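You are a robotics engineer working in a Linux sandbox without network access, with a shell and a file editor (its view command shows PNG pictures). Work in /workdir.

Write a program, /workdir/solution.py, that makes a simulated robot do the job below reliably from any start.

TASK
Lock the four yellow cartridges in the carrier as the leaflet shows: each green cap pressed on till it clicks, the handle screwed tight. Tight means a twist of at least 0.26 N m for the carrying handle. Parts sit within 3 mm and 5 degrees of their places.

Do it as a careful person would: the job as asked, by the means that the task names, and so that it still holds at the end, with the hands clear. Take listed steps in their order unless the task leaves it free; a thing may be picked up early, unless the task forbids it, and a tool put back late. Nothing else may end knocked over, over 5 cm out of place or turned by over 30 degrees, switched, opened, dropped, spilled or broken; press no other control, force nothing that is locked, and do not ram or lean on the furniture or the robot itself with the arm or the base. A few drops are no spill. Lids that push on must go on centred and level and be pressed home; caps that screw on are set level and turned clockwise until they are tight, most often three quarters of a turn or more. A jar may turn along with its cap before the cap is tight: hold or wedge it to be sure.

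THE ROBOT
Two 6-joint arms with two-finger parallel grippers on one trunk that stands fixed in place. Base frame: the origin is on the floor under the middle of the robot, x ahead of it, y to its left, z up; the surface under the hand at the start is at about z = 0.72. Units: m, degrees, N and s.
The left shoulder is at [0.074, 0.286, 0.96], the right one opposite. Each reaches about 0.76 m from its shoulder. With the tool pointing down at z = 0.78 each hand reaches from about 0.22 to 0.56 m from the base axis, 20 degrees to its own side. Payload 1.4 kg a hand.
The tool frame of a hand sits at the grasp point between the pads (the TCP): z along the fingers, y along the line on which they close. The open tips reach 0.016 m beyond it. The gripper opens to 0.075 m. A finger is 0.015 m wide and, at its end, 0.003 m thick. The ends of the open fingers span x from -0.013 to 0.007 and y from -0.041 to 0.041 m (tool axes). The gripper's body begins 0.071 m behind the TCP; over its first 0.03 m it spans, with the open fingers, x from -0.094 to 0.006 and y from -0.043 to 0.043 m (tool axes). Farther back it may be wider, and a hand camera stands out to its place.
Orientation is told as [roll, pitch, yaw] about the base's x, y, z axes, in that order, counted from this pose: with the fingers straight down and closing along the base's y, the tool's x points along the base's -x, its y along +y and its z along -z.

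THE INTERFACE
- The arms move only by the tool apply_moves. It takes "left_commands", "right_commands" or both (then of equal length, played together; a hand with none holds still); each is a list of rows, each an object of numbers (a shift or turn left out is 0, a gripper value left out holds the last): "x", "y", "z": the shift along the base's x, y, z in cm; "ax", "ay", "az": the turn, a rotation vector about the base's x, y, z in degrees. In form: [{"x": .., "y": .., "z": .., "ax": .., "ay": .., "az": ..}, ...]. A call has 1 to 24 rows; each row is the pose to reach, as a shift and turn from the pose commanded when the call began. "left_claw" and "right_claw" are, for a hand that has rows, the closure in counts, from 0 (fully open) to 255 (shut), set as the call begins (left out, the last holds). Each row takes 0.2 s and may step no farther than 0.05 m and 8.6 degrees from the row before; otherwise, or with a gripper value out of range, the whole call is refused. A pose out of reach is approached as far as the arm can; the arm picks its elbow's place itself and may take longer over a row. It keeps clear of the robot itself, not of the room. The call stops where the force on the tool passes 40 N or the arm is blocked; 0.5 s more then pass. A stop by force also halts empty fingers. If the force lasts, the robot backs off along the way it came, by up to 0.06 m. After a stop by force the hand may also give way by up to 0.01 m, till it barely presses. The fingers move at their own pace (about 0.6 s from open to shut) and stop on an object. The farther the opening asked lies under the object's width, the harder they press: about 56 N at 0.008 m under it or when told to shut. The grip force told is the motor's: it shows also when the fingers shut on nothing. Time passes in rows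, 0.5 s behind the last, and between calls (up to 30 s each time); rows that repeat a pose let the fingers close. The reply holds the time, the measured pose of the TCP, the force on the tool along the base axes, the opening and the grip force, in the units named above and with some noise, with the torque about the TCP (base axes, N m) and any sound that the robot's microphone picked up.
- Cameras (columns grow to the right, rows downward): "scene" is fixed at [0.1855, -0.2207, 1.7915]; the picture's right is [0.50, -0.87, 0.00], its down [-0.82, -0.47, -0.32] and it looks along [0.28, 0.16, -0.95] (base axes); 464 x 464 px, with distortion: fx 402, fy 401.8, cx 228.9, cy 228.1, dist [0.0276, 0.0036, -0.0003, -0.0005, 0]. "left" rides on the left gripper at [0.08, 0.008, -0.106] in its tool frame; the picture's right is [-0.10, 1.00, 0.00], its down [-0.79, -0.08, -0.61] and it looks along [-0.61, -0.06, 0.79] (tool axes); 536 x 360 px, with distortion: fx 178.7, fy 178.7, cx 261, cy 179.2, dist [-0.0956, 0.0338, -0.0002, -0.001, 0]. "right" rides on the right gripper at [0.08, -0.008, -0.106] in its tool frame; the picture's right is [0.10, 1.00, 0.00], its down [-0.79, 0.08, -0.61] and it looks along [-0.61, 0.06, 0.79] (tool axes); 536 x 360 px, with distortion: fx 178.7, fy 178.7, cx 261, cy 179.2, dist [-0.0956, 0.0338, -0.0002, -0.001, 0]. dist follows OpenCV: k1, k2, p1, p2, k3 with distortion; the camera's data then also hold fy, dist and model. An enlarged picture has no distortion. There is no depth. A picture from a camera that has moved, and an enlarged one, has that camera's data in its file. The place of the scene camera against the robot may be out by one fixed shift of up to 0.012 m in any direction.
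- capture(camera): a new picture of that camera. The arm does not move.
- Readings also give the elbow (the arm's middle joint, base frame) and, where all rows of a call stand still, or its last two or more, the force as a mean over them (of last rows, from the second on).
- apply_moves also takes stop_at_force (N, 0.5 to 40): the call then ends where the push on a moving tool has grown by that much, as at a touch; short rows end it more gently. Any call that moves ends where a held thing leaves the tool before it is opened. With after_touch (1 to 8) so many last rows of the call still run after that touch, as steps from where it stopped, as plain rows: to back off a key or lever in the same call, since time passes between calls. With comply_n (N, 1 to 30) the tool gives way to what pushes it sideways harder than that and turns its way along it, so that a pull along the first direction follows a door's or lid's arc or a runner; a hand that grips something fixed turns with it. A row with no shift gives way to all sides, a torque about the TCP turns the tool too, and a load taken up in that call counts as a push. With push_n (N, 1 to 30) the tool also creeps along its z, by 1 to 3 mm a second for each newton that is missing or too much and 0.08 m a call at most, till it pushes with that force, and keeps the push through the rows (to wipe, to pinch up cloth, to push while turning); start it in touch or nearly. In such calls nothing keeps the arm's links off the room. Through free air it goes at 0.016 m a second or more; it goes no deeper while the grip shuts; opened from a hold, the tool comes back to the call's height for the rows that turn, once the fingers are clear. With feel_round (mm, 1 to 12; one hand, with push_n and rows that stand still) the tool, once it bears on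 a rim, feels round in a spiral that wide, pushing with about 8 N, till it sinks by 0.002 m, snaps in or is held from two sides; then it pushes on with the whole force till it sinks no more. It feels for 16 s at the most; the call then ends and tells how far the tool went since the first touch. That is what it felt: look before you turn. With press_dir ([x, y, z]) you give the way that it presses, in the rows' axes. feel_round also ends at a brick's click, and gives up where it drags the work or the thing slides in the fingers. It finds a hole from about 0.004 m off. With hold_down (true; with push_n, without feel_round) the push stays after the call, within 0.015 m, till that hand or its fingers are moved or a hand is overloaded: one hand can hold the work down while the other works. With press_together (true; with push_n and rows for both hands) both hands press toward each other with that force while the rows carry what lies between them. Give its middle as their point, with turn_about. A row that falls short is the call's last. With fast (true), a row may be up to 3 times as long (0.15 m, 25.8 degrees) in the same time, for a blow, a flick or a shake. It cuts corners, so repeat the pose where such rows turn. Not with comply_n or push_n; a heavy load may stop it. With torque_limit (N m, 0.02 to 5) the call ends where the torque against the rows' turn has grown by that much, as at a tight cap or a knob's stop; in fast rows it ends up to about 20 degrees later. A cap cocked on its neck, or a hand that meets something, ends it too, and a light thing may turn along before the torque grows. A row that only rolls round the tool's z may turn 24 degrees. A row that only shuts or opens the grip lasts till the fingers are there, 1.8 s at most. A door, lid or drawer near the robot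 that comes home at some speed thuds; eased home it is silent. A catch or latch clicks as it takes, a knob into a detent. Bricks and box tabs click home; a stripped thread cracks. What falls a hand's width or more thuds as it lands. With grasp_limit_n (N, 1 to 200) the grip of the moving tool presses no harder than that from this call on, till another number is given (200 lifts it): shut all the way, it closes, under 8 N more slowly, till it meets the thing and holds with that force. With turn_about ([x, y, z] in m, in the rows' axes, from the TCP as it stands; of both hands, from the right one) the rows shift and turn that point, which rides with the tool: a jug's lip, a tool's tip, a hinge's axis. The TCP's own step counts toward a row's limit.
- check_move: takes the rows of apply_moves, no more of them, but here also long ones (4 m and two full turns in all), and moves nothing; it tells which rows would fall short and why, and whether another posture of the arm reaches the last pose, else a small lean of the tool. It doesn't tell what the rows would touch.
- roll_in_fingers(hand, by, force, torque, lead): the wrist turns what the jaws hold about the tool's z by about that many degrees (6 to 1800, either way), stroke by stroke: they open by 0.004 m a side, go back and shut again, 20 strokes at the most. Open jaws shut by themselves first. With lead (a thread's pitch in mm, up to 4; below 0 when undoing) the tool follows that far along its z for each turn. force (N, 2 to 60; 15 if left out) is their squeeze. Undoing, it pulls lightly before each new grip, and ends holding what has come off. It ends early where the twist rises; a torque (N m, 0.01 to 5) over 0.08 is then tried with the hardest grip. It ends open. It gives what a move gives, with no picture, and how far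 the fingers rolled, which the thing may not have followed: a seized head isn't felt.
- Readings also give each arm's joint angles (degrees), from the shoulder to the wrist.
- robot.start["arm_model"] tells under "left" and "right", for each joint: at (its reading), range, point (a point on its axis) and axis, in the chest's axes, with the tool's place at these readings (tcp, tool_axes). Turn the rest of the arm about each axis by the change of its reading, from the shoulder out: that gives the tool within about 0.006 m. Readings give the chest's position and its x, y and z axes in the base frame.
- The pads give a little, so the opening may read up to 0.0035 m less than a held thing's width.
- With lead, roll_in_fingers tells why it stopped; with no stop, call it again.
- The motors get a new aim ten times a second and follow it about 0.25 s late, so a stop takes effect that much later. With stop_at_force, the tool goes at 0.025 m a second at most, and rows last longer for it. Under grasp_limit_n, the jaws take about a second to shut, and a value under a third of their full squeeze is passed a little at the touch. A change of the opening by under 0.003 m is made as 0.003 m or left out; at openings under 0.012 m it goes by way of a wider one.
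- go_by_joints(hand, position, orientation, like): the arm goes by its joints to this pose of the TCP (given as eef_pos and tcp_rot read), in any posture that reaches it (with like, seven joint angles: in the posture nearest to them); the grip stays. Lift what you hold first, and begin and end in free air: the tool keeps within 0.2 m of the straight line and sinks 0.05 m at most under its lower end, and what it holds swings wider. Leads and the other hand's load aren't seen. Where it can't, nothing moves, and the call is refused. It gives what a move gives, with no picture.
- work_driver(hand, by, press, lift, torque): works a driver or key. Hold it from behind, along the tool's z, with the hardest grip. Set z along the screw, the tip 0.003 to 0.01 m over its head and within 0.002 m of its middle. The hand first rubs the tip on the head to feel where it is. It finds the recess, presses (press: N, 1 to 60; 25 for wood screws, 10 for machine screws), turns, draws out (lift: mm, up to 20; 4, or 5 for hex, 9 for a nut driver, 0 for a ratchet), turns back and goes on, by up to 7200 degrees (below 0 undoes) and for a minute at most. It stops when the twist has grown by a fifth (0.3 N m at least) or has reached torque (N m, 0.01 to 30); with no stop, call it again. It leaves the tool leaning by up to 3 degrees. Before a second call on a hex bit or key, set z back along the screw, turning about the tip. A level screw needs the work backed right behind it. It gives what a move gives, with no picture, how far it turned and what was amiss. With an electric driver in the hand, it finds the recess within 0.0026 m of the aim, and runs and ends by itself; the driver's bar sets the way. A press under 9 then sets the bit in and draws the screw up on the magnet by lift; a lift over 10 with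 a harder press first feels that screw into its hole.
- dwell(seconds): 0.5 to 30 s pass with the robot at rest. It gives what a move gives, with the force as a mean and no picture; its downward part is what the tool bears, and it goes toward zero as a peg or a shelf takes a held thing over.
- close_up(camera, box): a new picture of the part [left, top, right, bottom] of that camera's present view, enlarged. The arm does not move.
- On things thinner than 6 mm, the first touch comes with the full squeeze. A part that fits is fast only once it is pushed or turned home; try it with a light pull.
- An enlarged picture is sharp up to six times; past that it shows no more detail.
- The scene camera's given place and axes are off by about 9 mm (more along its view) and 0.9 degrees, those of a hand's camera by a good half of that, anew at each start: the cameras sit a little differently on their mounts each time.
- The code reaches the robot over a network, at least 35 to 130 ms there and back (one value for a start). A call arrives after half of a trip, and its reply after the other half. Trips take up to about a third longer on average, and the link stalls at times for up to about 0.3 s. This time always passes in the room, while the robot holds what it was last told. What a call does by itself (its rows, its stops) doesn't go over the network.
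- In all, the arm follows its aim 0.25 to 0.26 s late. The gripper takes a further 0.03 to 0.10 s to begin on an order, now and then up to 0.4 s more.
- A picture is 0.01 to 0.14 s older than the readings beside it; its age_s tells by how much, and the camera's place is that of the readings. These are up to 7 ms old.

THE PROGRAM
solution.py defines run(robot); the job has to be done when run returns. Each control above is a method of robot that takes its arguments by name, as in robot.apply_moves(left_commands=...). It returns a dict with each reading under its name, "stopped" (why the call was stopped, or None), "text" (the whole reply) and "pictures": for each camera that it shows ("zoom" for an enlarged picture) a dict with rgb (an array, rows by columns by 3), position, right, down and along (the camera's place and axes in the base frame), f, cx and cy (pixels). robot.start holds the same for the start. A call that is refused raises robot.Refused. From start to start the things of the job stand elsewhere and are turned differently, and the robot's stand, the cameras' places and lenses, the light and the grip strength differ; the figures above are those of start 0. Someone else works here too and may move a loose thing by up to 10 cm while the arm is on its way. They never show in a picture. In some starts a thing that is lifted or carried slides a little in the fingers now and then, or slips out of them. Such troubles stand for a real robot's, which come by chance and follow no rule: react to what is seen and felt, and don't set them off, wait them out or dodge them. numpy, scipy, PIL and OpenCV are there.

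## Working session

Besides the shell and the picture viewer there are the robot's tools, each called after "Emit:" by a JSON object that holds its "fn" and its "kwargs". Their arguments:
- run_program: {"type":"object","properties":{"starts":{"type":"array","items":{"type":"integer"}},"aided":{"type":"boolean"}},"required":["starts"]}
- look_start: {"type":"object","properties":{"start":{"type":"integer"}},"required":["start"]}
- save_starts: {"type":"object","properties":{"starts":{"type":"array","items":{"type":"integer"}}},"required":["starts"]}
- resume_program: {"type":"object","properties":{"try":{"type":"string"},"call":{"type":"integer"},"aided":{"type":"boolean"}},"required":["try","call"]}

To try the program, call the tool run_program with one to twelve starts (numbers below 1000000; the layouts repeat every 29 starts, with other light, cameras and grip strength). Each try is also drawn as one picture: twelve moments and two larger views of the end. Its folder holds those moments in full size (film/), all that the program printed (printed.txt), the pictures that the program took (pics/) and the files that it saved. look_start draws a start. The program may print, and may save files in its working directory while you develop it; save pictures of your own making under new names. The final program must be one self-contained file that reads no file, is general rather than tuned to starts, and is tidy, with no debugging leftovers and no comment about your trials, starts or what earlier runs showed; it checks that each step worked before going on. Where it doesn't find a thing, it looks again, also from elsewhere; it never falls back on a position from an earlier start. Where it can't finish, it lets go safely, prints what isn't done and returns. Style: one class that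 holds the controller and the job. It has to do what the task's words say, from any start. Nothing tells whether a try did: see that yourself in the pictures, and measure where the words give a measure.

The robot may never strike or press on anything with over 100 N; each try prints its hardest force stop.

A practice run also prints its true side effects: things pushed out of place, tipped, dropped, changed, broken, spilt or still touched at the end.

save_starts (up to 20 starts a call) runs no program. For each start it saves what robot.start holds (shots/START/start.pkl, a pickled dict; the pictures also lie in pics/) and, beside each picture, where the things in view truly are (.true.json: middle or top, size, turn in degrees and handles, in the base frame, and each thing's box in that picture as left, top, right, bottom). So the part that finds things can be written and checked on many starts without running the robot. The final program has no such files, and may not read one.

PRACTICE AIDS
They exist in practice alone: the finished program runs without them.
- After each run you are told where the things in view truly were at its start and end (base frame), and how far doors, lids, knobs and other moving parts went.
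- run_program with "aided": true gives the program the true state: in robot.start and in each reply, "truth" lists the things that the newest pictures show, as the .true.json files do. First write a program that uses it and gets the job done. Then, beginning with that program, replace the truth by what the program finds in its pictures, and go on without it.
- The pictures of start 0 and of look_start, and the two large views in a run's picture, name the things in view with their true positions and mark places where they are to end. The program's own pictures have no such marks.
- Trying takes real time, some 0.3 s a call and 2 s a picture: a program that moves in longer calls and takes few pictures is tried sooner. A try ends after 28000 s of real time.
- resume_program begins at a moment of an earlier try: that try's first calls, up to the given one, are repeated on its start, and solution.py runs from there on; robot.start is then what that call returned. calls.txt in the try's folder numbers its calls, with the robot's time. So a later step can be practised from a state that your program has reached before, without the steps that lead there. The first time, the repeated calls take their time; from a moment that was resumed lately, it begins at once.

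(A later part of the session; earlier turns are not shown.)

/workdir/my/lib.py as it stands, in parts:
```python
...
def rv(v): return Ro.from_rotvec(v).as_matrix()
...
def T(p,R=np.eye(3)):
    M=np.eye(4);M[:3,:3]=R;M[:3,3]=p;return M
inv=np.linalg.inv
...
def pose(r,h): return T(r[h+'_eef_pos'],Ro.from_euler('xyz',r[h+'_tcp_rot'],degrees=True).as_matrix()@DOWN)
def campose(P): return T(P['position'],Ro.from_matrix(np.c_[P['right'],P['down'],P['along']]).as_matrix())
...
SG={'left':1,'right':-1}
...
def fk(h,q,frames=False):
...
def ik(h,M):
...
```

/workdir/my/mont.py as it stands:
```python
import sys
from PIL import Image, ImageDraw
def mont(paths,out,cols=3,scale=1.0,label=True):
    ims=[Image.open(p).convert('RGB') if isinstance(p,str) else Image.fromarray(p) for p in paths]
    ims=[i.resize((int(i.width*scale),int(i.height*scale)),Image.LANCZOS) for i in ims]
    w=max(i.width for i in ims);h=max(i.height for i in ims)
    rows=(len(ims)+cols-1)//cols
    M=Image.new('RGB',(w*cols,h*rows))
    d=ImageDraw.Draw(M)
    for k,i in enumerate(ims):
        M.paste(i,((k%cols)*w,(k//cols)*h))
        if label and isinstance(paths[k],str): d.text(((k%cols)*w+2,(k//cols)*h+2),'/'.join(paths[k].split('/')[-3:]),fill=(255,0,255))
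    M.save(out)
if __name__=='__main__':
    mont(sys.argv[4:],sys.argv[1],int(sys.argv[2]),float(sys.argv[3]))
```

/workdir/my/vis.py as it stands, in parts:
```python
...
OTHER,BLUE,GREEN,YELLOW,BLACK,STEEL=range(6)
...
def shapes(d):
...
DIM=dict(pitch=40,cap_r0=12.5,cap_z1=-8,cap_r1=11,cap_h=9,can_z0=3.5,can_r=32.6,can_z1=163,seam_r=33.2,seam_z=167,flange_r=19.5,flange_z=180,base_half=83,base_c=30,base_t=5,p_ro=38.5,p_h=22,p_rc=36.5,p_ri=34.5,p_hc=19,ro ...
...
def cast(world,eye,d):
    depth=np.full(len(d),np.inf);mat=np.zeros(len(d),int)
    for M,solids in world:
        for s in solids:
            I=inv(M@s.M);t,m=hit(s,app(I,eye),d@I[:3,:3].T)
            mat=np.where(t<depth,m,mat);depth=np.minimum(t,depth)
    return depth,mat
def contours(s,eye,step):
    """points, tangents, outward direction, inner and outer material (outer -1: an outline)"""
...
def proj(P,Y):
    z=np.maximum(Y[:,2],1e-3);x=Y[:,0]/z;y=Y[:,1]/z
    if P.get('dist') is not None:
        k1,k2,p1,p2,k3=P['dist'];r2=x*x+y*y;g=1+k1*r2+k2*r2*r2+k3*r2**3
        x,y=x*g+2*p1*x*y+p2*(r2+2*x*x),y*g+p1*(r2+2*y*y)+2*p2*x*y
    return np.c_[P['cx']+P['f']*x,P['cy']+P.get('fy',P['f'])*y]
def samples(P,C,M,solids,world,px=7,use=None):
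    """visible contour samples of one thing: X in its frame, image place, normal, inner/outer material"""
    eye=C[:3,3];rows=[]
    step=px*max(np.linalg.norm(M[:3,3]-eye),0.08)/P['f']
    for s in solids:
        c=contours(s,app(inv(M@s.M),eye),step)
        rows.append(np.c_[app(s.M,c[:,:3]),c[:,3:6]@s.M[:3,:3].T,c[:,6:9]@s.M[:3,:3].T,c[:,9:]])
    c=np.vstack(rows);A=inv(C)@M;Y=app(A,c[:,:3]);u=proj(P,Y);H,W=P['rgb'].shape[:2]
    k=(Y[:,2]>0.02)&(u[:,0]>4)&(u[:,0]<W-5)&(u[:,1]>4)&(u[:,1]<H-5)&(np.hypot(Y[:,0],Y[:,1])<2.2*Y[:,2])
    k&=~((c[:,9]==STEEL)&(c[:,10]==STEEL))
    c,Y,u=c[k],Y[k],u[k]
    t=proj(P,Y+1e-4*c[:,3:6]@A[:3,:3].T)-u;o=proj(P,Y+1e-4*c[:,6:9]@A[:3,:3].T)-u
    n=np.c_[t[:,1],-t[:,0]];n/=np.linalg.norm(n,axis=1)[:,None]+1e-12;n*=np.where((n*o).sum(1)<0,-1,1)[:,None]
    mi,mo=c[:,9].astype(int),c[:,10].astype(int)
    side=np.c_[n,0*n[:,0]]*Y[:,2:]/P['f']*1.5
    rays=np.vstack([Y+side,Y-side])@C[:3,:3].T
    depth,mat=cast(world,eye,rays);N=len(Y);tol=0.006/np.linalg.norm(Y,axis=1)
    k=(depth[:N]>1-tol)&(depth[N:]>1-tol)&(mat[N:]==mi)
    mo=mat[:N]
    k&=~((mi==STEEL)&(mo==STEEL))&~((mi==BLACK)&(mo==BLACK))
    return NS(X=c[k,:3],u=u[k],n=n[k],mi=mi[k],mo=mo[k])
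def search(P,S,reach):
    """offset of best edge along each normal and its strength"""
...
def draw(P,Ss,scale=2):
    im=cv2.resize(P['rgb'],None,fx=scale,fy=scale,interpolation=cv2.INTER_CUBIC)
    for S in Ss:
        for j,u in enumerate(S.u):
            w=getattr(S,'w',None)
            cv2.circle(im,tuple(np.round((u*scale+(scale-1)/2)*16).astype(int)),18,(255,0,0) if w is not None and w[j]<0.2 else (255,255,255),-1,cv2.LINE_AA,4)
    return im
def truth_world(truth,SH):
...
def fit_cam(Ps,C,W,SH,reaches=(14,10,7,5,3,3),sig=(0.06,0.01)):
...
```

View /workdir/my/a.png

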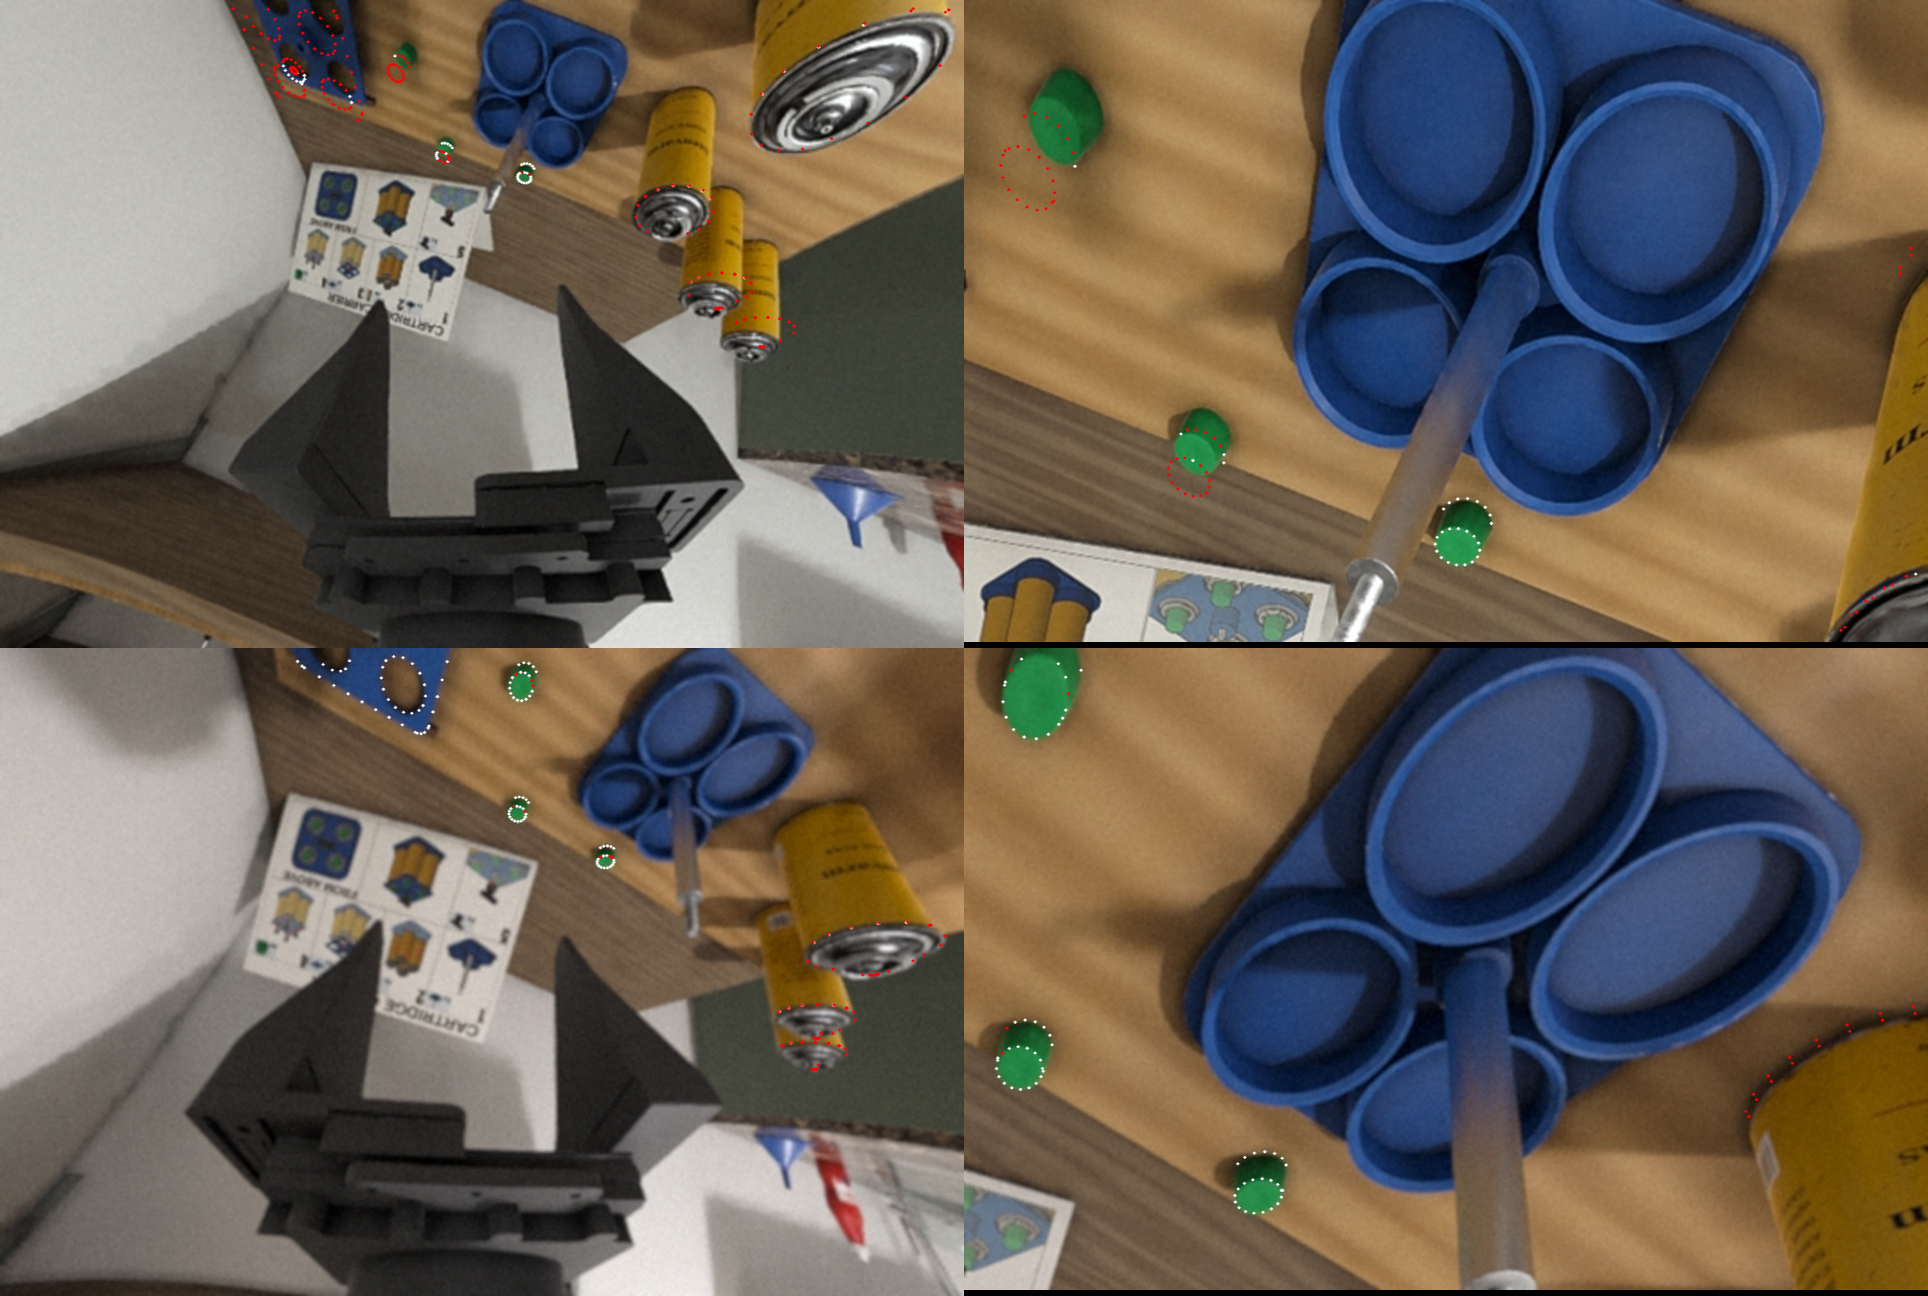

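```bash
cd /workdir/my; python3 - <<'E'
s=open('vis.py').read()
s=s.replace("k=(depth[:N]>1-tol)&(depth[N:]>1-tol)&(mat[N:]==mi)","k=(depth[:N]>1-tol-2*np.linalg.norm(side,axis=1)/np.linalg.norm(Y,axis=1))&(depth[N:]>1-4*tol)&(mat[N:]==mi)")
s=s.replace("tol=0.006/","tol=0.005/")
open('vis.py','w').write(s)
E
cat > cams.py <<'E'
from vis import *
from mont import mont
import time,sys
SH=shapes(DIM)
def start_truth(s):
    d={}
    for c in ['scene','left','right']:
        for o in json.load(open(f'../shots/{s}/pics/000_{c}.true.json'))['things']: d[(o['name'],tuple(o['centre']))]=o
    return list(d.values())
if __name__=='__main__':
  for s in (5,8):
    L=pickle.load(open(f'../runs/004_start{s}/log.pkl','rb'))
    W=truth_world(start_truth(s),SH);out=[]
    for i in range(1,len(L),2):
        Ps=[L[i]['pic'],L[i+1]['pic']];C0=campose(Ps[0])
        C,obs,rms,fr,H=fit_cam(Ps,C0,W,SH,(20,20,14,10,7,7,5,3,3))
        out.append((i,C,rms,fr))
        if i%8==1: print(i,L[i]['cam'],round(rms,2),round(fr,2),(C-C0)[:3,3]*1000,np.degrees(Ro.from_matrix(C[:3,:3]@C0[:3,:3].T).as_rotvec()))
        if s==5 and i==21: mont([draw(P,[S for Q,_,S in obs if Q is P]) for P in Ps],'a.png',2,0.9)
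    print(np.round([o[3] for o in out],2))
    pickle.dump(out,open(f'cams{s}.pkl','wb'))
E
python3 cams.py
```

```text
1 left 0.44 0.23 [-4.2451 -6.3899 -2.316 ] [-0.8824 -2.5285  0.9366]
9 left 0.41 0.28 [-10.1034 -11.8773 -14.7118] [-2.9922 -3.4298  0.5477]
17 left 0.44 0.27 [ -8.8927 -10.1349  -9.5028] [-2.2256 -2.7691  0.7785]
25 left 0.36 0.21 [-3.7361  0.9816  2.354 ] [ 0.5233 -2.1924  0.4367]
33 left 0.44 0.26 [-6.051  -6.8885 -9.7345] [-2.3287 -3.634   0.7799]
41 left 0.44 0.29 [ -3.8456 -12.0118  -6.1063] [-2.1683 -3.266   0.8557]
49 left 0.44 0.23 [-3.3633 -1.7298 -4.393 ] [-0.121  -2.9975  0.8179]
57 right 0.46 0.25 [ 0.8336  3.0107 -5.3079] [-0.7488 -0.596  -0.9978]
65 right 0.44 0.25 [-2.1847  6.1449 -6.5637] [-1.6696 -0.3726 -1.1296]
73 right 0.41 0.3 [ 2.7126  0.25   -9.357 ] [-1.5243 -0.9279 -1.0682]
81 right 0.47 0.21 [ 1.2637  6.8729 -1.0636] [-2.136   0.0476 -1.3619]
89 right 0.43 0.23 [ 2.5981  2.0844 -9.5924] [-1.8123 -0.5203 -1.3928]
97 right 0.41 0.28 [ -2.0255   3.2161 -10.8007] [-1.5592 -0.1762 -0.8266]
[0.23 0.3  0.27 0.23 0.28 0.27 0.26 0.25 0.27 0.25 0.28 0.3  0.21 0.28 0.26 0.24 0.26 0.24 0.24 0.22 0.29 0.27 0.27 0.22 0.23 0.22 0.21 0.23 0.25 0.2  0.25 0.2  0.25
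 0.23 0.21 0.23 0.3  0.21 0.23 0.25 0.21 0.23 0.21 0.27 0.23 0.2  0.21 0.18 0.28 0.24 0.27 0.21]
1 left 0.48 0.21 [3.7452 3.2471 7.8205] [ 2.4323 -1.1005 -1.3508]
9 left 0.44 0.22 [3.4344 3.0787 0.0094] [ 2.112  -0.1164 -1.0757]
17 left 0.45 0.17 [-1.2278 -0.8537  6.2593] [ 2.3943  0.1856 -1.2823]
25 left 0.48 0.24 [0.093  0.1116 6.0151] [ 3.607  -1.3424 -1.3302]
33 left 0.44 0.23 [ 0.0169 -0.6771  6.7877] [ 2.5497 -0.2175 -2.022 ]
41 left 0.46 0.23 [3.7336 3.4233 0.492 ] [ 2.1892  0.196  -1.1507]
49 left 0.44 0.25 [2.5958 2.2838 6.3981] [ 2.6826 -1.1603 -1.365 ]
57 right 0.4 0.26 [-2.0063  8.5683  4.9379] [-4.8298  2.1938 -1.6664]
65 right 0.43 0.29 [ 2.017  -0.0995 -5.6359] [-3.816   0.3717 -1.4992]
73 right 0.44 0.26 [ 1.633  -1.336   0.0613] [-3.187   0.4551 -1.1366]
81 right 0.45 0.24 [2.5968 1.5225 4.1598] [-3.6626  1.0741 -1.2095]
89 right 0.4 0.28 [-0.7926 10.5421 10.5157] [-5.1991  2.2149 -1.0795]
97 right 0.42 0.27 [-2.5592  0.1645  0.5481] [-3.4903  0.5796 -1.0299]
[0.21 0.34 0.25 0.28 0.22 0.24 0.17 0.27 0.17 0.25 0.23 0.27 0.24 0.25 0.25 0.22 0.23 0.26 0.31 0.2  0.23 0.24 0.24 0.2  0.25 0.25 0.33 0.29 0.26 0.24 0.25 0.22 0.29
 0.32 0.21 0.23 0.26 0.25 0.27 0.2  0.24 0.33 0.25 0.32 0.28 0.25 0.22 0.28 0.27 0.22 0.24 0.26]
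```

View /workdir/my/a.png

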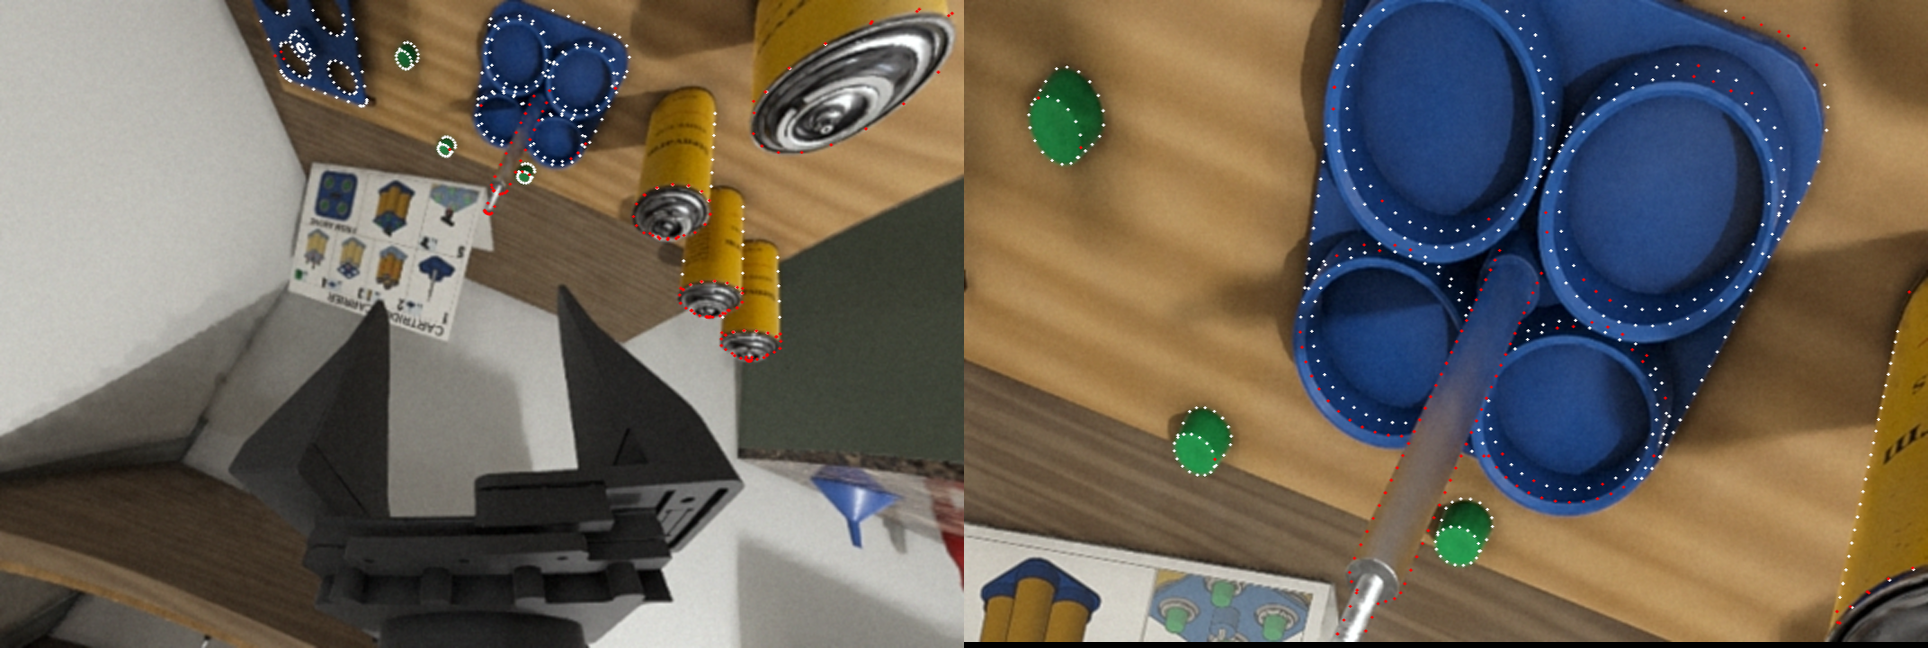

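```bash
cd /workdir/my; python3 - <<'E'
from cams import *
L=pickle.load(open('../runs/004_start5/log.pkl','rb'));W=truth_world(start_truth(5),SH)
C=[c for c in pickle.load(open('cams5.pkl','rb')) if c[0]==21][0][1]
P=L[21]['pic'];M=[M for k,M in W if k=='can' and abs(M[0,3]-0.468)<0.002][0]
c=contours(SH['can'][0],app(inv(M),C[:3,3]),0.03);c=c[c[:,9]==YELLOW];X=app(M,c[:,:3])
world=[(M,SH['can'])]
for e in (0.002,-0.002):
    d,m=cast(world,C[:3,3],X+e*c[:,6:9]-C[:3,3]);print(d,m)
print(c[:,:3]*1000)
E
```

```text
[0.9926 0.9961 0.9971 0.9973 0.997  0.9959 0.9926    inf    inf    inf    inf    inf    inf    inf    inf    inf    inf] [5 5 5 5 5 5 5 0 0 0 0 0 0 0 0 0 0]
[0.9923 1.     1.     1.     1.     1.     0.991  0.9565 0.9565 0.9565 0.9565 0.9565 0.9565 0.9565 0.9565 0.9565 0.9565] [5 3 3 3 3 3 5 3 3 3 3 3 3 3 3 3 3]
[[-27.1059  18.1116 163.    ]
 [-31.9736   6.3599 163.    ]
 [-31.9736  -6.3599 163.    ]
 [-27.1059 -18.1116 163.    ]
 [-18.1116 -27.1059 163.    ]
 [ -6.3599 -31.9736 163.    ]
 [  6.3599 -31.9736 163.    ]
 [ 13.7099 -29.577   19.45  ]
 [ 13.7099 -29.577   51.35  ]
 [ 13.7099 -29.577   83.25  ]
 [ 13.7099 -29.577  115.15  ]
 [ 13.7099 -29.577  147.05  ]
 [-20.7539  25.1403  19.45  ]
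 [-20.7539  25.1403  51.35  ]
 [-20.7539  25.1403  83.25  ]
 [-20.7539  25.1403 115.15  ]
 [-20.7539  25.1403 147.05  ]]
```

```bash
cd /workdir/my; python3 - <<'E'
from cams import *
L=pickle.load(open('../runs/004_start5/log.pkl','rb'));W=truth_world(start_truth(5),SH)
C=[c for c in pickle.load(open('cams5.pkl','rb')) if c[0]==21][0][1]
P=L[21]['pic'];M=[M for k,M in W if k=='can' and abs(M[0,3]-0.468)<0.002][0]
for world in ([(M,SH['can'])],[(M,SH[k]) for k,M in W]):
    S=samples(P,C,M,SH['can'],world);k=S.mi==YELLOW;print(np.c_[S.u,S.n,S.X*1000][k][::3])
print(W[0][0],[ (k,M[:3,3]) for k,M in W])
E
```

```text
[[389.3624 105.9668  -0.5818   0.8133 -31.9736   6.3599 163.    ]
 [364.925  104.0016   0.3456   0.9384 -18.1116 -27.1059 163.    ]
 [396.7802  68.4784   0.9983   0.0576 -20.7539  25.1403  33.4063]
 [395.7199  88.1323   0.9987   0.0512 -20.7539  25.1403  93.2188]]
[[393.5573 110.9366  -0.9171   0.3987 -27.1059  18.1116 163.    ]
 [373.4903 102.183    0.0696   0.9976 -27.1059 -18.1116 163.    ]
 [397.1346  62.5085   0.9981   0.061  -20.7539  25.1403  13.4688]
 [396.077   81.2629   0.9986   0.0527 -20.7539  25.1403  73.2812]
 [394.9671 102.9821   0.9987   0.0506 -20.7539  25.1403 133.0938]]
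can [('can', array([0.555, 0.307, 0.735])), ('can', array([0.606, 0.417, 0.735])), ('can', array([0.351, 0.203, 0.735])), ('can', array([0.468, 0.186, 0.735])), ('yoke', array([ 0.535, -0.315,  0.747])), ('cap', array([0.35 , 0.   , 0.744])), ('cap', array([ 0.635, -0.103,  0.744])), ('cap', array([ 0.516, -0.168,  0.744])), ('cap', array([0.628, 0.035, 0.744])), ('base', array([0.505, 0.02 , 0.735]))]
```

```bash
cd /workdir/my; python3 - <<'E'
s=open('vis.py').read()
s=s.replace("&(depth[N:]>1-4*tol)&","&(depth[N:]>1-12*tol)&")
open('vis.py','w').write(s)
E
cat > dims.py <<'E'
from cams import *
D=dict(DIM)
try: D.update(json.load(open('dim.json')))
except Exception: D['p_h']=27;D['p_hc']=24
data=[]
for s in (5,8):
    L=pickle.load(open(f'../runs/004_start{s}/log.pkl','rb'));W=truth_world(start_truth(s),SH)
    for i,C,_,_ in pickle.load(open(f'cams{s}.pkl','rb'))[::3]: data.append([[L[i]['pic'],L[i+1]['pic']],C,W])
KIND=dict(p_h='base',p_ro='base',p_rc='base',p_ri='base',p_hc='base',base_half='base',base_c='base',base_t='base',cap_r0='cap',cap_r1='cap',cap_h='cap',cap_z1='cap',can_r='can',can_z0='can',can_z1='can',y_t='yoke',y_hole='yoke',y_c='yoke',boss_r='yoke')
def score(D,kind):
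    SH=shapes(D);t=0;n=0
    for Ps,C,W in data:
        world=[(M,SH[k]) for k,M in W]
        for P in (Ps[1:] if kind in('base','cap') else Ps):
            for k,M in W:
                if k!=kind: continue
                S=samples(P,C,M,SH[k],world,px=10);d,w=search(P,S,3);w[S.mi==STEEL]=0
                t+=(w*np.exp(-0.5*(d/0.8)**2)).sum();n+=(S.mi!=STEEL).sum()
    return t/n
for rnd in range(3):
    SH=shapes(D)
    for d in data: d[1],_,rms,fr,_=fit_cam(d[0],d[1],d[2],SH,(7,5,3,3))
    print('rms',rms,fr)
    for key,kind in KIND.items():
        st=[1,0.5,0.25][rnd]*(4 if key in('base_c','y_c','cap_z1') else 1)
        vs=D[key]+st*np.arange(-2,3)
        vs=[v for v in vs if not (key=='p_hc' and v>=D['p_h']) and not(key=='p_h' and v<=D['p_hc']) and not(key=='cap_z1' and v<=-9) and not (key=='p_rc' and not D['p_ri']<v<D['p_ro'])]
        sc=[score({**D,key:v},kind) for v in vs];D[key]=float(vs[int(np.argmax(sc))])
        if rnd==2: print(key,D[key],np.round(sc,3))
json.dump(D,open('dim.json','w'))
SH=shapes(D);Ps,C,W=data[3];C,obs,*_=fit_cam(Ps,C,W,SH,(3,3))
Ps2,C,W=data[21];C,obs2,*_=fit_cam(Ps2,C,W,SH,(3,3))
mont([draw(Ps[1],[S for Q,_,S in obs if Q is Ps[1]]),draw(Ps2[1],[S for Q,_,S in obs2 if Q is Ps2[1]])],'a.png',2,0.9)
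E
time python3 dims.py
```

```text
rms 0.39747219844590564 0.3282812328852696
rms 0.3639670033847671 0.37303393162731846
rms 0.334612283279174 0.4090369258322588
p_h 27.0 [0.739 0.771 0.788 0.786 0.765]
p_ro 38.75 [0.642 0.726 0.788 0.792 0.737]
p_rc 35.5 [0.775 0.787 0.792 0.792 0.788]
p_ri 34.0 [0.713 0.771 0.792 0.77  0.718]
p_hc 24.5 [0.766 0.784 0.792 0.79  0.775]
base_half 82.75 [0.781 0.798 0.792 0.768 0.741]
base_c 30.0 [0.784 0.793 0.798 0.794 0.788]
base_t 4.5 [0.793 0.795 0.798 0.8   0.8  ]
cap_r0 12.5 [0.626 0.644 0.654 0.651 0.64 ]
cap_r1 11.0 [0.603 0.648 0.654 0.613 0.539]
cap_h 6.0 [0.678 0.674 0.654 0.618 0.577]
cap_z1 -8.0 [0.678 0.673 0.668]
can_r 33.1 [0.256 0.265 0.322 0.303 0.272]
can_z0 3.0 [0.32  0.321 0.322 0.319 0.316]
can_z1 162.75 [0.321 0.323 0.322 0.316 0.31 ]
y_t 3.25 [0.612 0.612 0.61  0.607 0.601]
y_hole 24.25 [0.613 0.615 0.612 0.606 0.593]
y_c 14.0 [0.608 0.612 0.615 0.615 0.614]
boss_r 15.0 [0.613 0.614 0.615 0.614 0.612]/workdir/my/vis.py:74: RuntimeWarning: invalid value encountered in divide
  p=s.p;g=np.diff(p,axis=0);g/=np.linalg.norm(g,axis=1)[:,None];nr=np.c_[g[:,1],-g[:,0]]

real	2m9.263s
user	2m9.263s
sys	0m0.168s
```

View /workdir/my/a.png

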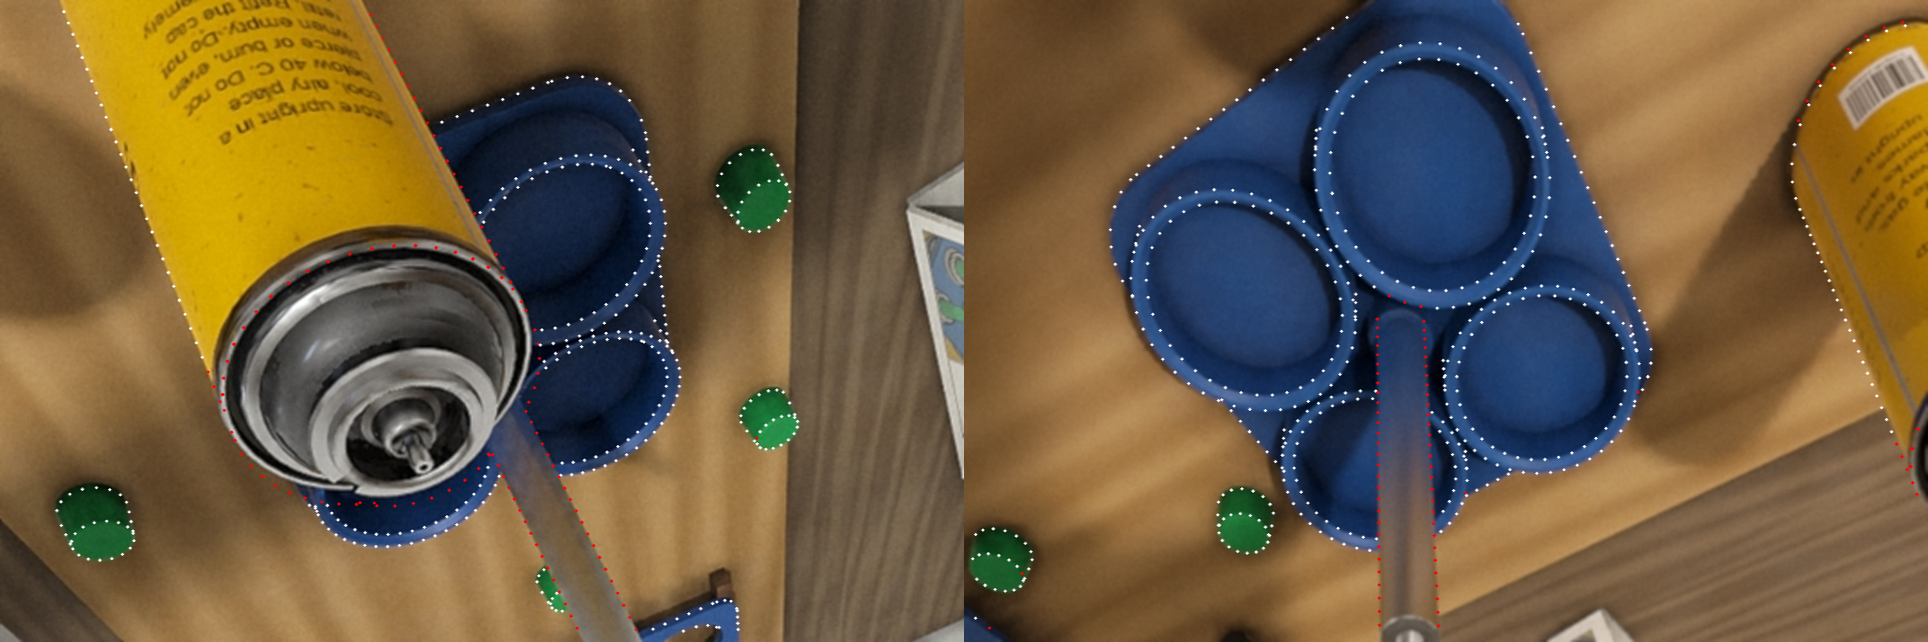

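```bash
cd /workdir/my; cat > ba.py <<'E'
from cams import *
import scipy.sparse as sp, scipy.sparse.linalg as spl
D=dict(DIM);D.update(json.load(open('dim.json')));D.update(cap_h=9,cap_z1=-8,can_r=32.6,y_t=4)
if len(sys.argv)>1: D.update(json.load(open('dim2.json')))
data=[]
for s in (5,8):
    L=pickle.load(open(f'../runs/004_start{s}/log.pkl','rb'));W=truth_world(start_truth(s),SH)
    for i,C,_,_ in pickle.load(open(f'cams{s}.pkl','rb')): data.append([[L[i]['pic'],L[i+1]['pic']],C,W,s,i])
def deriv(k,X,D):
    """dX/d(dim) per sample"""
    z=X[:,2]*1000;Z=np.tile([0,0,1.],(len(X),1));o={}
    def rad(c=0):
        v=(X-c)*[1,1,0];r=np.linalg.norm(v,axis=1);return v/r[:,None],r*1000
    eq=lambda a,b:(np.abs(a-b)<0.02)[:,None]
    sg=np.sign(X)*[1,1,0]
    if k=='base':
        e,r=rad(sg*D['pitch']/1000);pk=(z>D['base_t']+0.01)[:,None]
        o=dict(pitch=sg*pk,p_ro=e*eq(r,D['p_ro'])*pk,p_h=Z*eq(z,D['p_h']),p_ri=e*eq(r,D['p_ri']),p_hc=Z*eq(z,D['p_hc']),p_rc=e*eq(r,D['p_rc']),base_t=Z*eq(z,D['base_t']),base_half=sg*~pk)
    if k=='cap':
        e,r=rad();t=np.clip((z-D['cap_z1'])/(D['cap_h']-D['cap_z1']),0,1)[:,None]
        o=dict(cap_r0=e*(1-t),cap_r1=e*t,cap_h=Z*t)
    if k=='can':
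        e,r=rad();o=dict(can_r=e*eq(r,D['can_r']),can_z0=Z*eq(z,D['can_z0']),can_z1=Z*eq(z,D['can_z1']))
    if k=='yoke':
        e,r=rad();e2,r2=rad(sg*0.04);o=dict(y_t=Z*eq(z,D['y_t']),y_hole=e2*eq(r2,D['y_hole']),boss_r=e*eq(r,D['boss_r']))
    return o
keys='pitch p_ro p_h p_ri p_hc base_t base_half cap_r0 cap_r1 cap_h can_r can_z0 can_z1 y_t y_hole boss_r'.split()
W0={d[3]:[M.copy() for k,M in d[2]] for d in data}
for it,reach in enumerate((7,7,7,5,5,4,3,3,3)):
    SH=shapes(D);N=len(keys)+40+6*len(data);H=np.zeros((N,N));g=np.zeros(N);ss=sw=0
    for v,(Ps,C,W,s,i) in enumerate(data):
        world=[(M,SH[k]) for k,M in W]
        for P in Ps:
            for j,(k,M) in enumerate(W):
                S=samples(P,C,M,SH[k],world,px=8);d,w=search(P,S,reach);w[S.mi==STEEL]=0
                if not len(d): continue
                w=w/(1+(d/(reach/3))**2)**2;I=inv(C);X=app(M,S.X)
                f=lambda Y:((proj(P,Y)-S.u)*S.n).sum(1)
                G=np.array([f(app(I,X+1e-6*e))/1e-6 for e in np.eye(3)]).T
                cols=[-np.cross(X-C[:3,3],G),-G,G[:,:2]];idx=[*(len(keys)+40+6*v+np.arange(6)),*(len(keys)+20*(s==8)+2*j+np.arange(2))]
                for key,dX in deriv(k,S.X,D).items():
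                    if key in keys: cols.append((G*dX).sum(1)[:,None]);idx.append(keys.index(key))
                J=np.hstack(cols);H[np.ix_(idx,idx)]+=J.T@(J*w[:,None]);g[idx]+=J.T@(w*d);ss+=(w*d*d).sum();sw+=w.sum()
    H+=np.eye(N)*1e4
    for s in(5,8):
        W=[d[2] for d in data if d[3]==s][0]
        for j,(k,M) in enumerate(W):
            idx=len(keys)+20*(s==8)+2*j+np.arange(2);H[idx,idx]+=3e8;g[idx]+=3e8*(W0[s][j]-M)[:2,3]
    x=np.linalg.solve(H,g)
    for a,key in enumerate(keys): D[key]+=x[a]*1000
    for s in(5,8):
        for j,(k,M) in enumerate([d[2] for d in data if d[3]==s][0]): M[:2,3]+=x[len(keys)+20*(s==8)+2*j:][:2]
    for v,d in enumerate(data):
        y=x[len(keys)+40+6*v:][:6];d[1]=T(d[1][:3,3]+y[3:],rv(y[:3])@d[1][:3,:3])
    if it%4==0: print(reach,np.sqrt(ss/sw),sw,{k:round(float(D[k]),2) for k in keys},flush=True)
for s in(5,8):
    print([(k,np.round((M-W0[s][j])[:2,3]*1000,1).tolist()) for j,(k,M) in enumerate([d[2] for d in data if d[3]==s][0])])
    pickle.dump([(d[4],d[1],0,0) for d in data if d[3]==s],open(f'cams{s}.pkl','wb'))
json.dump(D,open('dim2.json','w'))
E
time python3 ba.py; python3 ba.py 1 | tail -3
```

```text
7 0.904936 51529.082 {'pitch': 39.93, 'p_ro': 38.62, 'p_h': 27.7, 'p_ri': 33.99, 'p_hc': 25.42, 'base_t': 6.38, 'base_half': 82.44, 'cap_r0': 12.34, 'cap_r1': 10.87, 'cap_h': 7.74, 'can_r': 32.32, 'can_z0': 3.0, 'can_z1': 160.73, 'y_t': 4.15, 'y_hole': 24.37, 'boss_r': 14.89}
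5 0.4923536 58286.535 {'pitch': 39.92, 'p_ro': 38.58, 'p_h': 28.66, 'p_ri': 33.94, 'p_hc': 26.18, 'base_t': 7.3, 'base_half': 82.23, 'cap_r0': 12.37, 'cap_r1': 10.89, 'cap_h': 7.37, 'can_r': 32.38, 'can_z0': 3.0, 'can_z1': 158.34, 'y_t': 4.01, 'y_hole': 24.38, 'boss_r': 14.89}
3 0.3629158 51331.242 {'pitch': 39.92, 'p_ro': 38.59, 'p_h': 28.76, 'p_ri': 33.93, 'p_hc': 26.29, 'base_t': 7.36, 'base_half': 82.21, 'cap_r0': 12.36, 'cap_r1': 10.91, 'cap_h': 7.43, 'can_r': 32.53, 'can_z0': 3.0, 'can_z1': 158.61, 'y_t': 3.98, 'y_hole': 24.36, 'boss_r': 14.91}
[('can', [-0.0, 0.0]), ('can', [-0.0, 0.0]), ('can', [-0.0, 0.0]), ('can', [-0.1, -0.0]), ('yoke', [-0.0, -0.0]), ('cap', [0.1, 0.0]), ('cap', [-0.1, 0.0]), ('cap', [0.0, 0.1]), ('cap', [-0.0, -0.1]), ('base', [0.1, -0.0])]
[('can', [0.0, 0.0]), ('can', [-0.0, 0.0]), ('can', [-0.1, -0.0]), ('can', [0.0, 0.0]), ('yoke', [-0.1, -0.1]), ('cap', [0.1, 0.0]), ('cap', [0.0, -0.0]), ('cap', [-0.0, 0.1]), ('cap', [-0.0, 0.0]), ('base', [0.1, -0.1])]
3 0.36285916 51336.688 {'pitch': 39.92, 'p_ro': 38.59, 'p_h': 28.76, 'p_ri': 33.93, 'p_hc': 26.29, 'base_t': 7.36, 'base_half': 82.21, 'cap_r0': 12.36, 'cap_r1': 10.9, 'cap_h': 7.43, 'can_r': 32.54, 'can_z0': 3.0, 'can_z1': 158.62, 'y_t': 3.98, 'y_hole': 24.36, 'boss_r': 14.91}
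[('can', [-0.0, 0.0]), ('can', [-0.0, 0.0]), ('can', [-0.0, 0.0]), ('can', [-0.1, -0.0]), ('yoke', [-0.0, -0.0]), ('cap', [0.1, 0.0]), ('cap', [-0.1, 0.0]), ('cap', [0.0, 0.1]), ('cap', [-0.0, -0.1]), ('base', [0.1, -0.0])]
[('can', [0.0, -0.0]), ('can', [-0.0, 0.0]), ('can', [-0.1, -0.0]), ('can', [0.0, 0.0]), ('yoke', [-0.1, -0.1]), ('cap', [0.1, 0.0]), ('cap', [0.0, -0.0]), ('cap', [-0.0, 0.1]), ('cap', [-0.0, 0.0]), ('base', [0.1, -0.1])]
real	0m58.786s
user	0m58.249s
sys	0m0.630s
```

```bash
cd /workdir/my; cat > err.py <<'E'
from lib import *
from scipy.optimize import least_squares
def twist(x): return T(x[3:6],rv(x[:3]))
def grav(h,q):
    F=fk(h,q,True);ms=[(F[1],[0,0,0.13],1.47),(F[2],[0.12,0,0.054],0.98),(F[3],[0.05,0,0],0.47),(F[4],[0.0,0,0],0.4),(F[6],[-0.044,0,-0.09],0.6)]
    P=[(M@[*c,1])[:3] for M,c,m in ms];s=SG[h]
    ax=[-s*F[0][:3,2],F[1][:3,1],F[2][:3,1],F[3][:3,1],s*F[4][:3,2],-s*F[5][:3,0]]
    return np.array([sum(ax[j]@np.cross(P[i]-F[j][:3,3],[0,0,-9.81*ms[i][2]]) for i in range(max(j-1,0),5)) for j in range(6)])
def load(s,h):
    L=pickle.load(open(f'../runs/004_start{s}/log.pkl','rb'));out=[]
    for i,C,_,_ in pickle.load(open(f'cams{s}.pkl','rb')):
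        if L[i]['cam']!=h: continue
        C0=campose(L[i]['pic']);M=pose(L[i]['state'],h);out.append([M,C0,C])
    return out
if __name__=='__main__':
  for s in (5,8):
    for h in SG:
        d=load(s,h);A=np.array([inv(M)@C0 for M,C0,C in d]);K=T(A[:,:3,3].mean(0),Ro.from_matrix(A[:,:3,:3]).mean().as_matrix())
        print(s,h,'mount',K[:3,3]*1000,A[:,:3,3].std(0)*1000,K[:3,:3].T.ravel())
        Q=[ik(h,C0@inv(K)) for M,C0,C in d];G=[grav(h,q) for q in Q]
        def run(use):
            def res(x):
                r=[]
                for q,g,(M,C0,C) in zip(Q,G,d):
                    B=T([0.06,0.3*SG[h],0.92]);qq=q+x[:6]+('g' in use)*x[12:18]*g+('s' in use)*x[18:24]*np.tanh(g/0.03)+('k' in use)*x[30:36]*(q-[0,0,90,0,90,0])/57
                    E=inv(B@twist(('b' in use)*x[24:30]*[.01745,.01745,.01745,.001,.001,.001])@inv(B)@fk(h,qq)@K@twist(x[6:12]*[.01745,.01745,.01745,.001,.001,.001]))@C
                    r+=[*(np.degrees(Ro.from_matrix(E[:3,:3]).as_rotvec())*5),*(E[:3,3]*1000)]
                return np.r_[r,x*0.1]
            o=least_squares(res,np.zeros(36),loss='soft_l1');r=o.fun[:-36].reshape(-1,6)
            print('  ',use.ljust(5),'rms deg',r[:,:3].std(0)/5,'mm',r[:,3:].std(0));return o.x
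        x=run('');print('     ',np.round(x[:12],2))
        x=run('g');print('     ',np.round(x[:18],2));x=run('gs');print('     ',np.round(x[:24],2));run('gsb');run('gsbk')
E
python3 err.py
```

```text
5 left mount [  79.5768    8.2009 -106.5359] [0.2982 0.1761 0.1564] [-0.0971  0.9953  0.001  -0.7876 -0.0762 -0.6114 -0.6085 -0.0602  0.7913]
         rms deg [0.3466 0.2443 0.2961] mm [2.9634 3.5415 2.4542]
      [ 0.95 -1.8   3.33 -4.56  1.09  2.27 -0.75 -0.6   0.39 -1.42 -1.03 -2.47]
   g     rms deg [0.3566 0.2394 0.3223] mm [2.853  3.2196 2.4767]
      [ 0.99 -2.12  8.47 -5.3   1.19  2.26 -0.66 -0.69  0.26 -1.38  0.01 -3.4   0.    0.04 -0.93  0.75 -1.01  0.  ]
   gs    rms deg [0.357  0.2396 0.3231] mm [2.8499 3.2143 2.4782]
      [ 0.99 -1.06  4.27 -2.67  1.19  2.26 -0.66 -0.69  0.26 -1.38  0.03 -3.43  0.    0.04 -0.94  0.76 -1.12 -0.    0.   -1.07  4.27 -2.65  0.02  0.  ]
   gsb   rms deg [0.0532 0.1005 0.0738] mm [0.3946 0.2895 0.3581]
   gsbk  rms deg [0.0421 0.0879 0.0623] mm [0.4014 0.2932 0.3555]
5 right mount [  79.2887   -7.5246 -106.2911] [0.2052 0.251  0.2144] [ 0.0972  0.9953 -0.0007 -0.7878  0.0765 -0.6111 -0.6082  0.0599  0.7915]
         rms deg [0.0923 0.1359 0.154 ] mm [1.0834 0.5447 0.8971]
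      [ 0.44  0.05  0.26  0.49  1.79  0.72 -0.02 -0.35  0.44 -0.13  1.85  8.55]
   g     rms deg [0.1044 0.1297 0.1188] mm [1.0882 0.5445 0.8318]
      [ 0.45 -0.13 -0.08  0.48  1.78  0.69 -0.07 -0.39  0.47 -0.16  1.57  9.05 -0.    0.03  0.05  0.3   0.45  0.  ]
   gs    rms deg [0.1153 0.1077 0.1165] mm [1.0762 0.5418 0.8038]
      [ 0.44 -0.06 -0.01  0.24  1.77  0.69 -0.09 -0.39  0.46 -0.16  1.61  9.05  0.    0.03  0.04  0.31 -0.84  0.    0.   -0.06 -0.01  0.23  0.19  0.  ]
   gsb   rms deg [0.0727 0.0866 0.0847] mm [0.6217 0.3692 0.3945]
   gsbk  rms deg [0.0537 0.0789 0.0696] mm [0.5886 0.3728 0.332 ]
8 left mount [  79.3692    8.2099 -106.5147] [0.2772 0.1932 0.1788] [-0.0983  0.9952 -0.0005 -0.7867 -0.0781 -0.6124 -0.6094 -0.0598  0.7906]
         rms deg [0.1803 0.187  0.1507] mm [0.9066 0.8361 0.7491]
      [ 0.88  0.2   0.31  0.23  2.49 -0.78 -0.74 -0.29  0.99 -0.09  1.08 -1.81]
   g     rms deg [0.1652 0.191  0.1475] mm [0.8961 0.8086 0.7321]
      [ 0.89  0.24  0.41  0.03  2.49 -0.78 -0.7  -0.3   0.99 -0.1   0.95 -1.82 -0.   -0.01 -0.03  0.46 -0.39  0.  ]
   gs    rms deg [0.167  0.1858 0.1452] mm [0.8905 0.8188 0.7232]
      [ 0.89  0.12  0.22  0.01  2.47 -0.78 -0.69 -0.3   0.99 -0.1   0.97 -1.81  0.   -0.01 -0.03  0.46  0.38  0.    0.    0.12  0.22  0.02 -0.12  0.  ]
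   gsb   rms deg [0.0679 0.111  0.0858] mm [0.4068 0.4675 0.3735]
   gsbk  rms deg [0.0468 0.086  0.0584] mm [0.3845 0.4696 0.2865]
8 right mount [  79.1712   -7.7659 -106.253 ] [0.1658 0.3229 0.203 ] [ 0.0971  0.9953  0.0005 -0.7866  0.077  -0.6127 -0.6098  0.0591  0.7904]
         rms deg [0.1183 0.1348 0.1904] mm [2.1458 2.5092 2.0067]
      [ 0.11  1.59 -1.69  3.53  2.02  0.97 -0.57 -0.06 -0.16  0.41  0.14  4.36]
   g     rms deg [0.1416 0.1477 0.2195] mm [2.0284 2.2553 1.905 ]
      [ 0.02  2.   -4.69  3.47  2.02  1.06 -0.54  0.05 -0.28  0.54 -0.56  4.45 -0.   -0.07  0.55  0.34 -0.29  0.  ]
   gs    rms deg [0.1556 0.138  0.2113] mm [2.0274 2.2716 1.8595]
      [ 0.04  1.   -2.36  1.73  2.04  1.06 -0.53  0.04 -0.27  0.53 -0.62  4.55 -0.   -0.07  0.56  0.37 -1.29  0.   -0.    1.   -2.37  1.74  0.14  0.  ]
   gsb   rms deg [0.0692 0.0935 0.1264] mm [0.5334 0.6293 0.4201]
   gsbk  rms deg [0.0743 0.0905 0.1   ] mm [0.5321 0.5327 0.3697]
```

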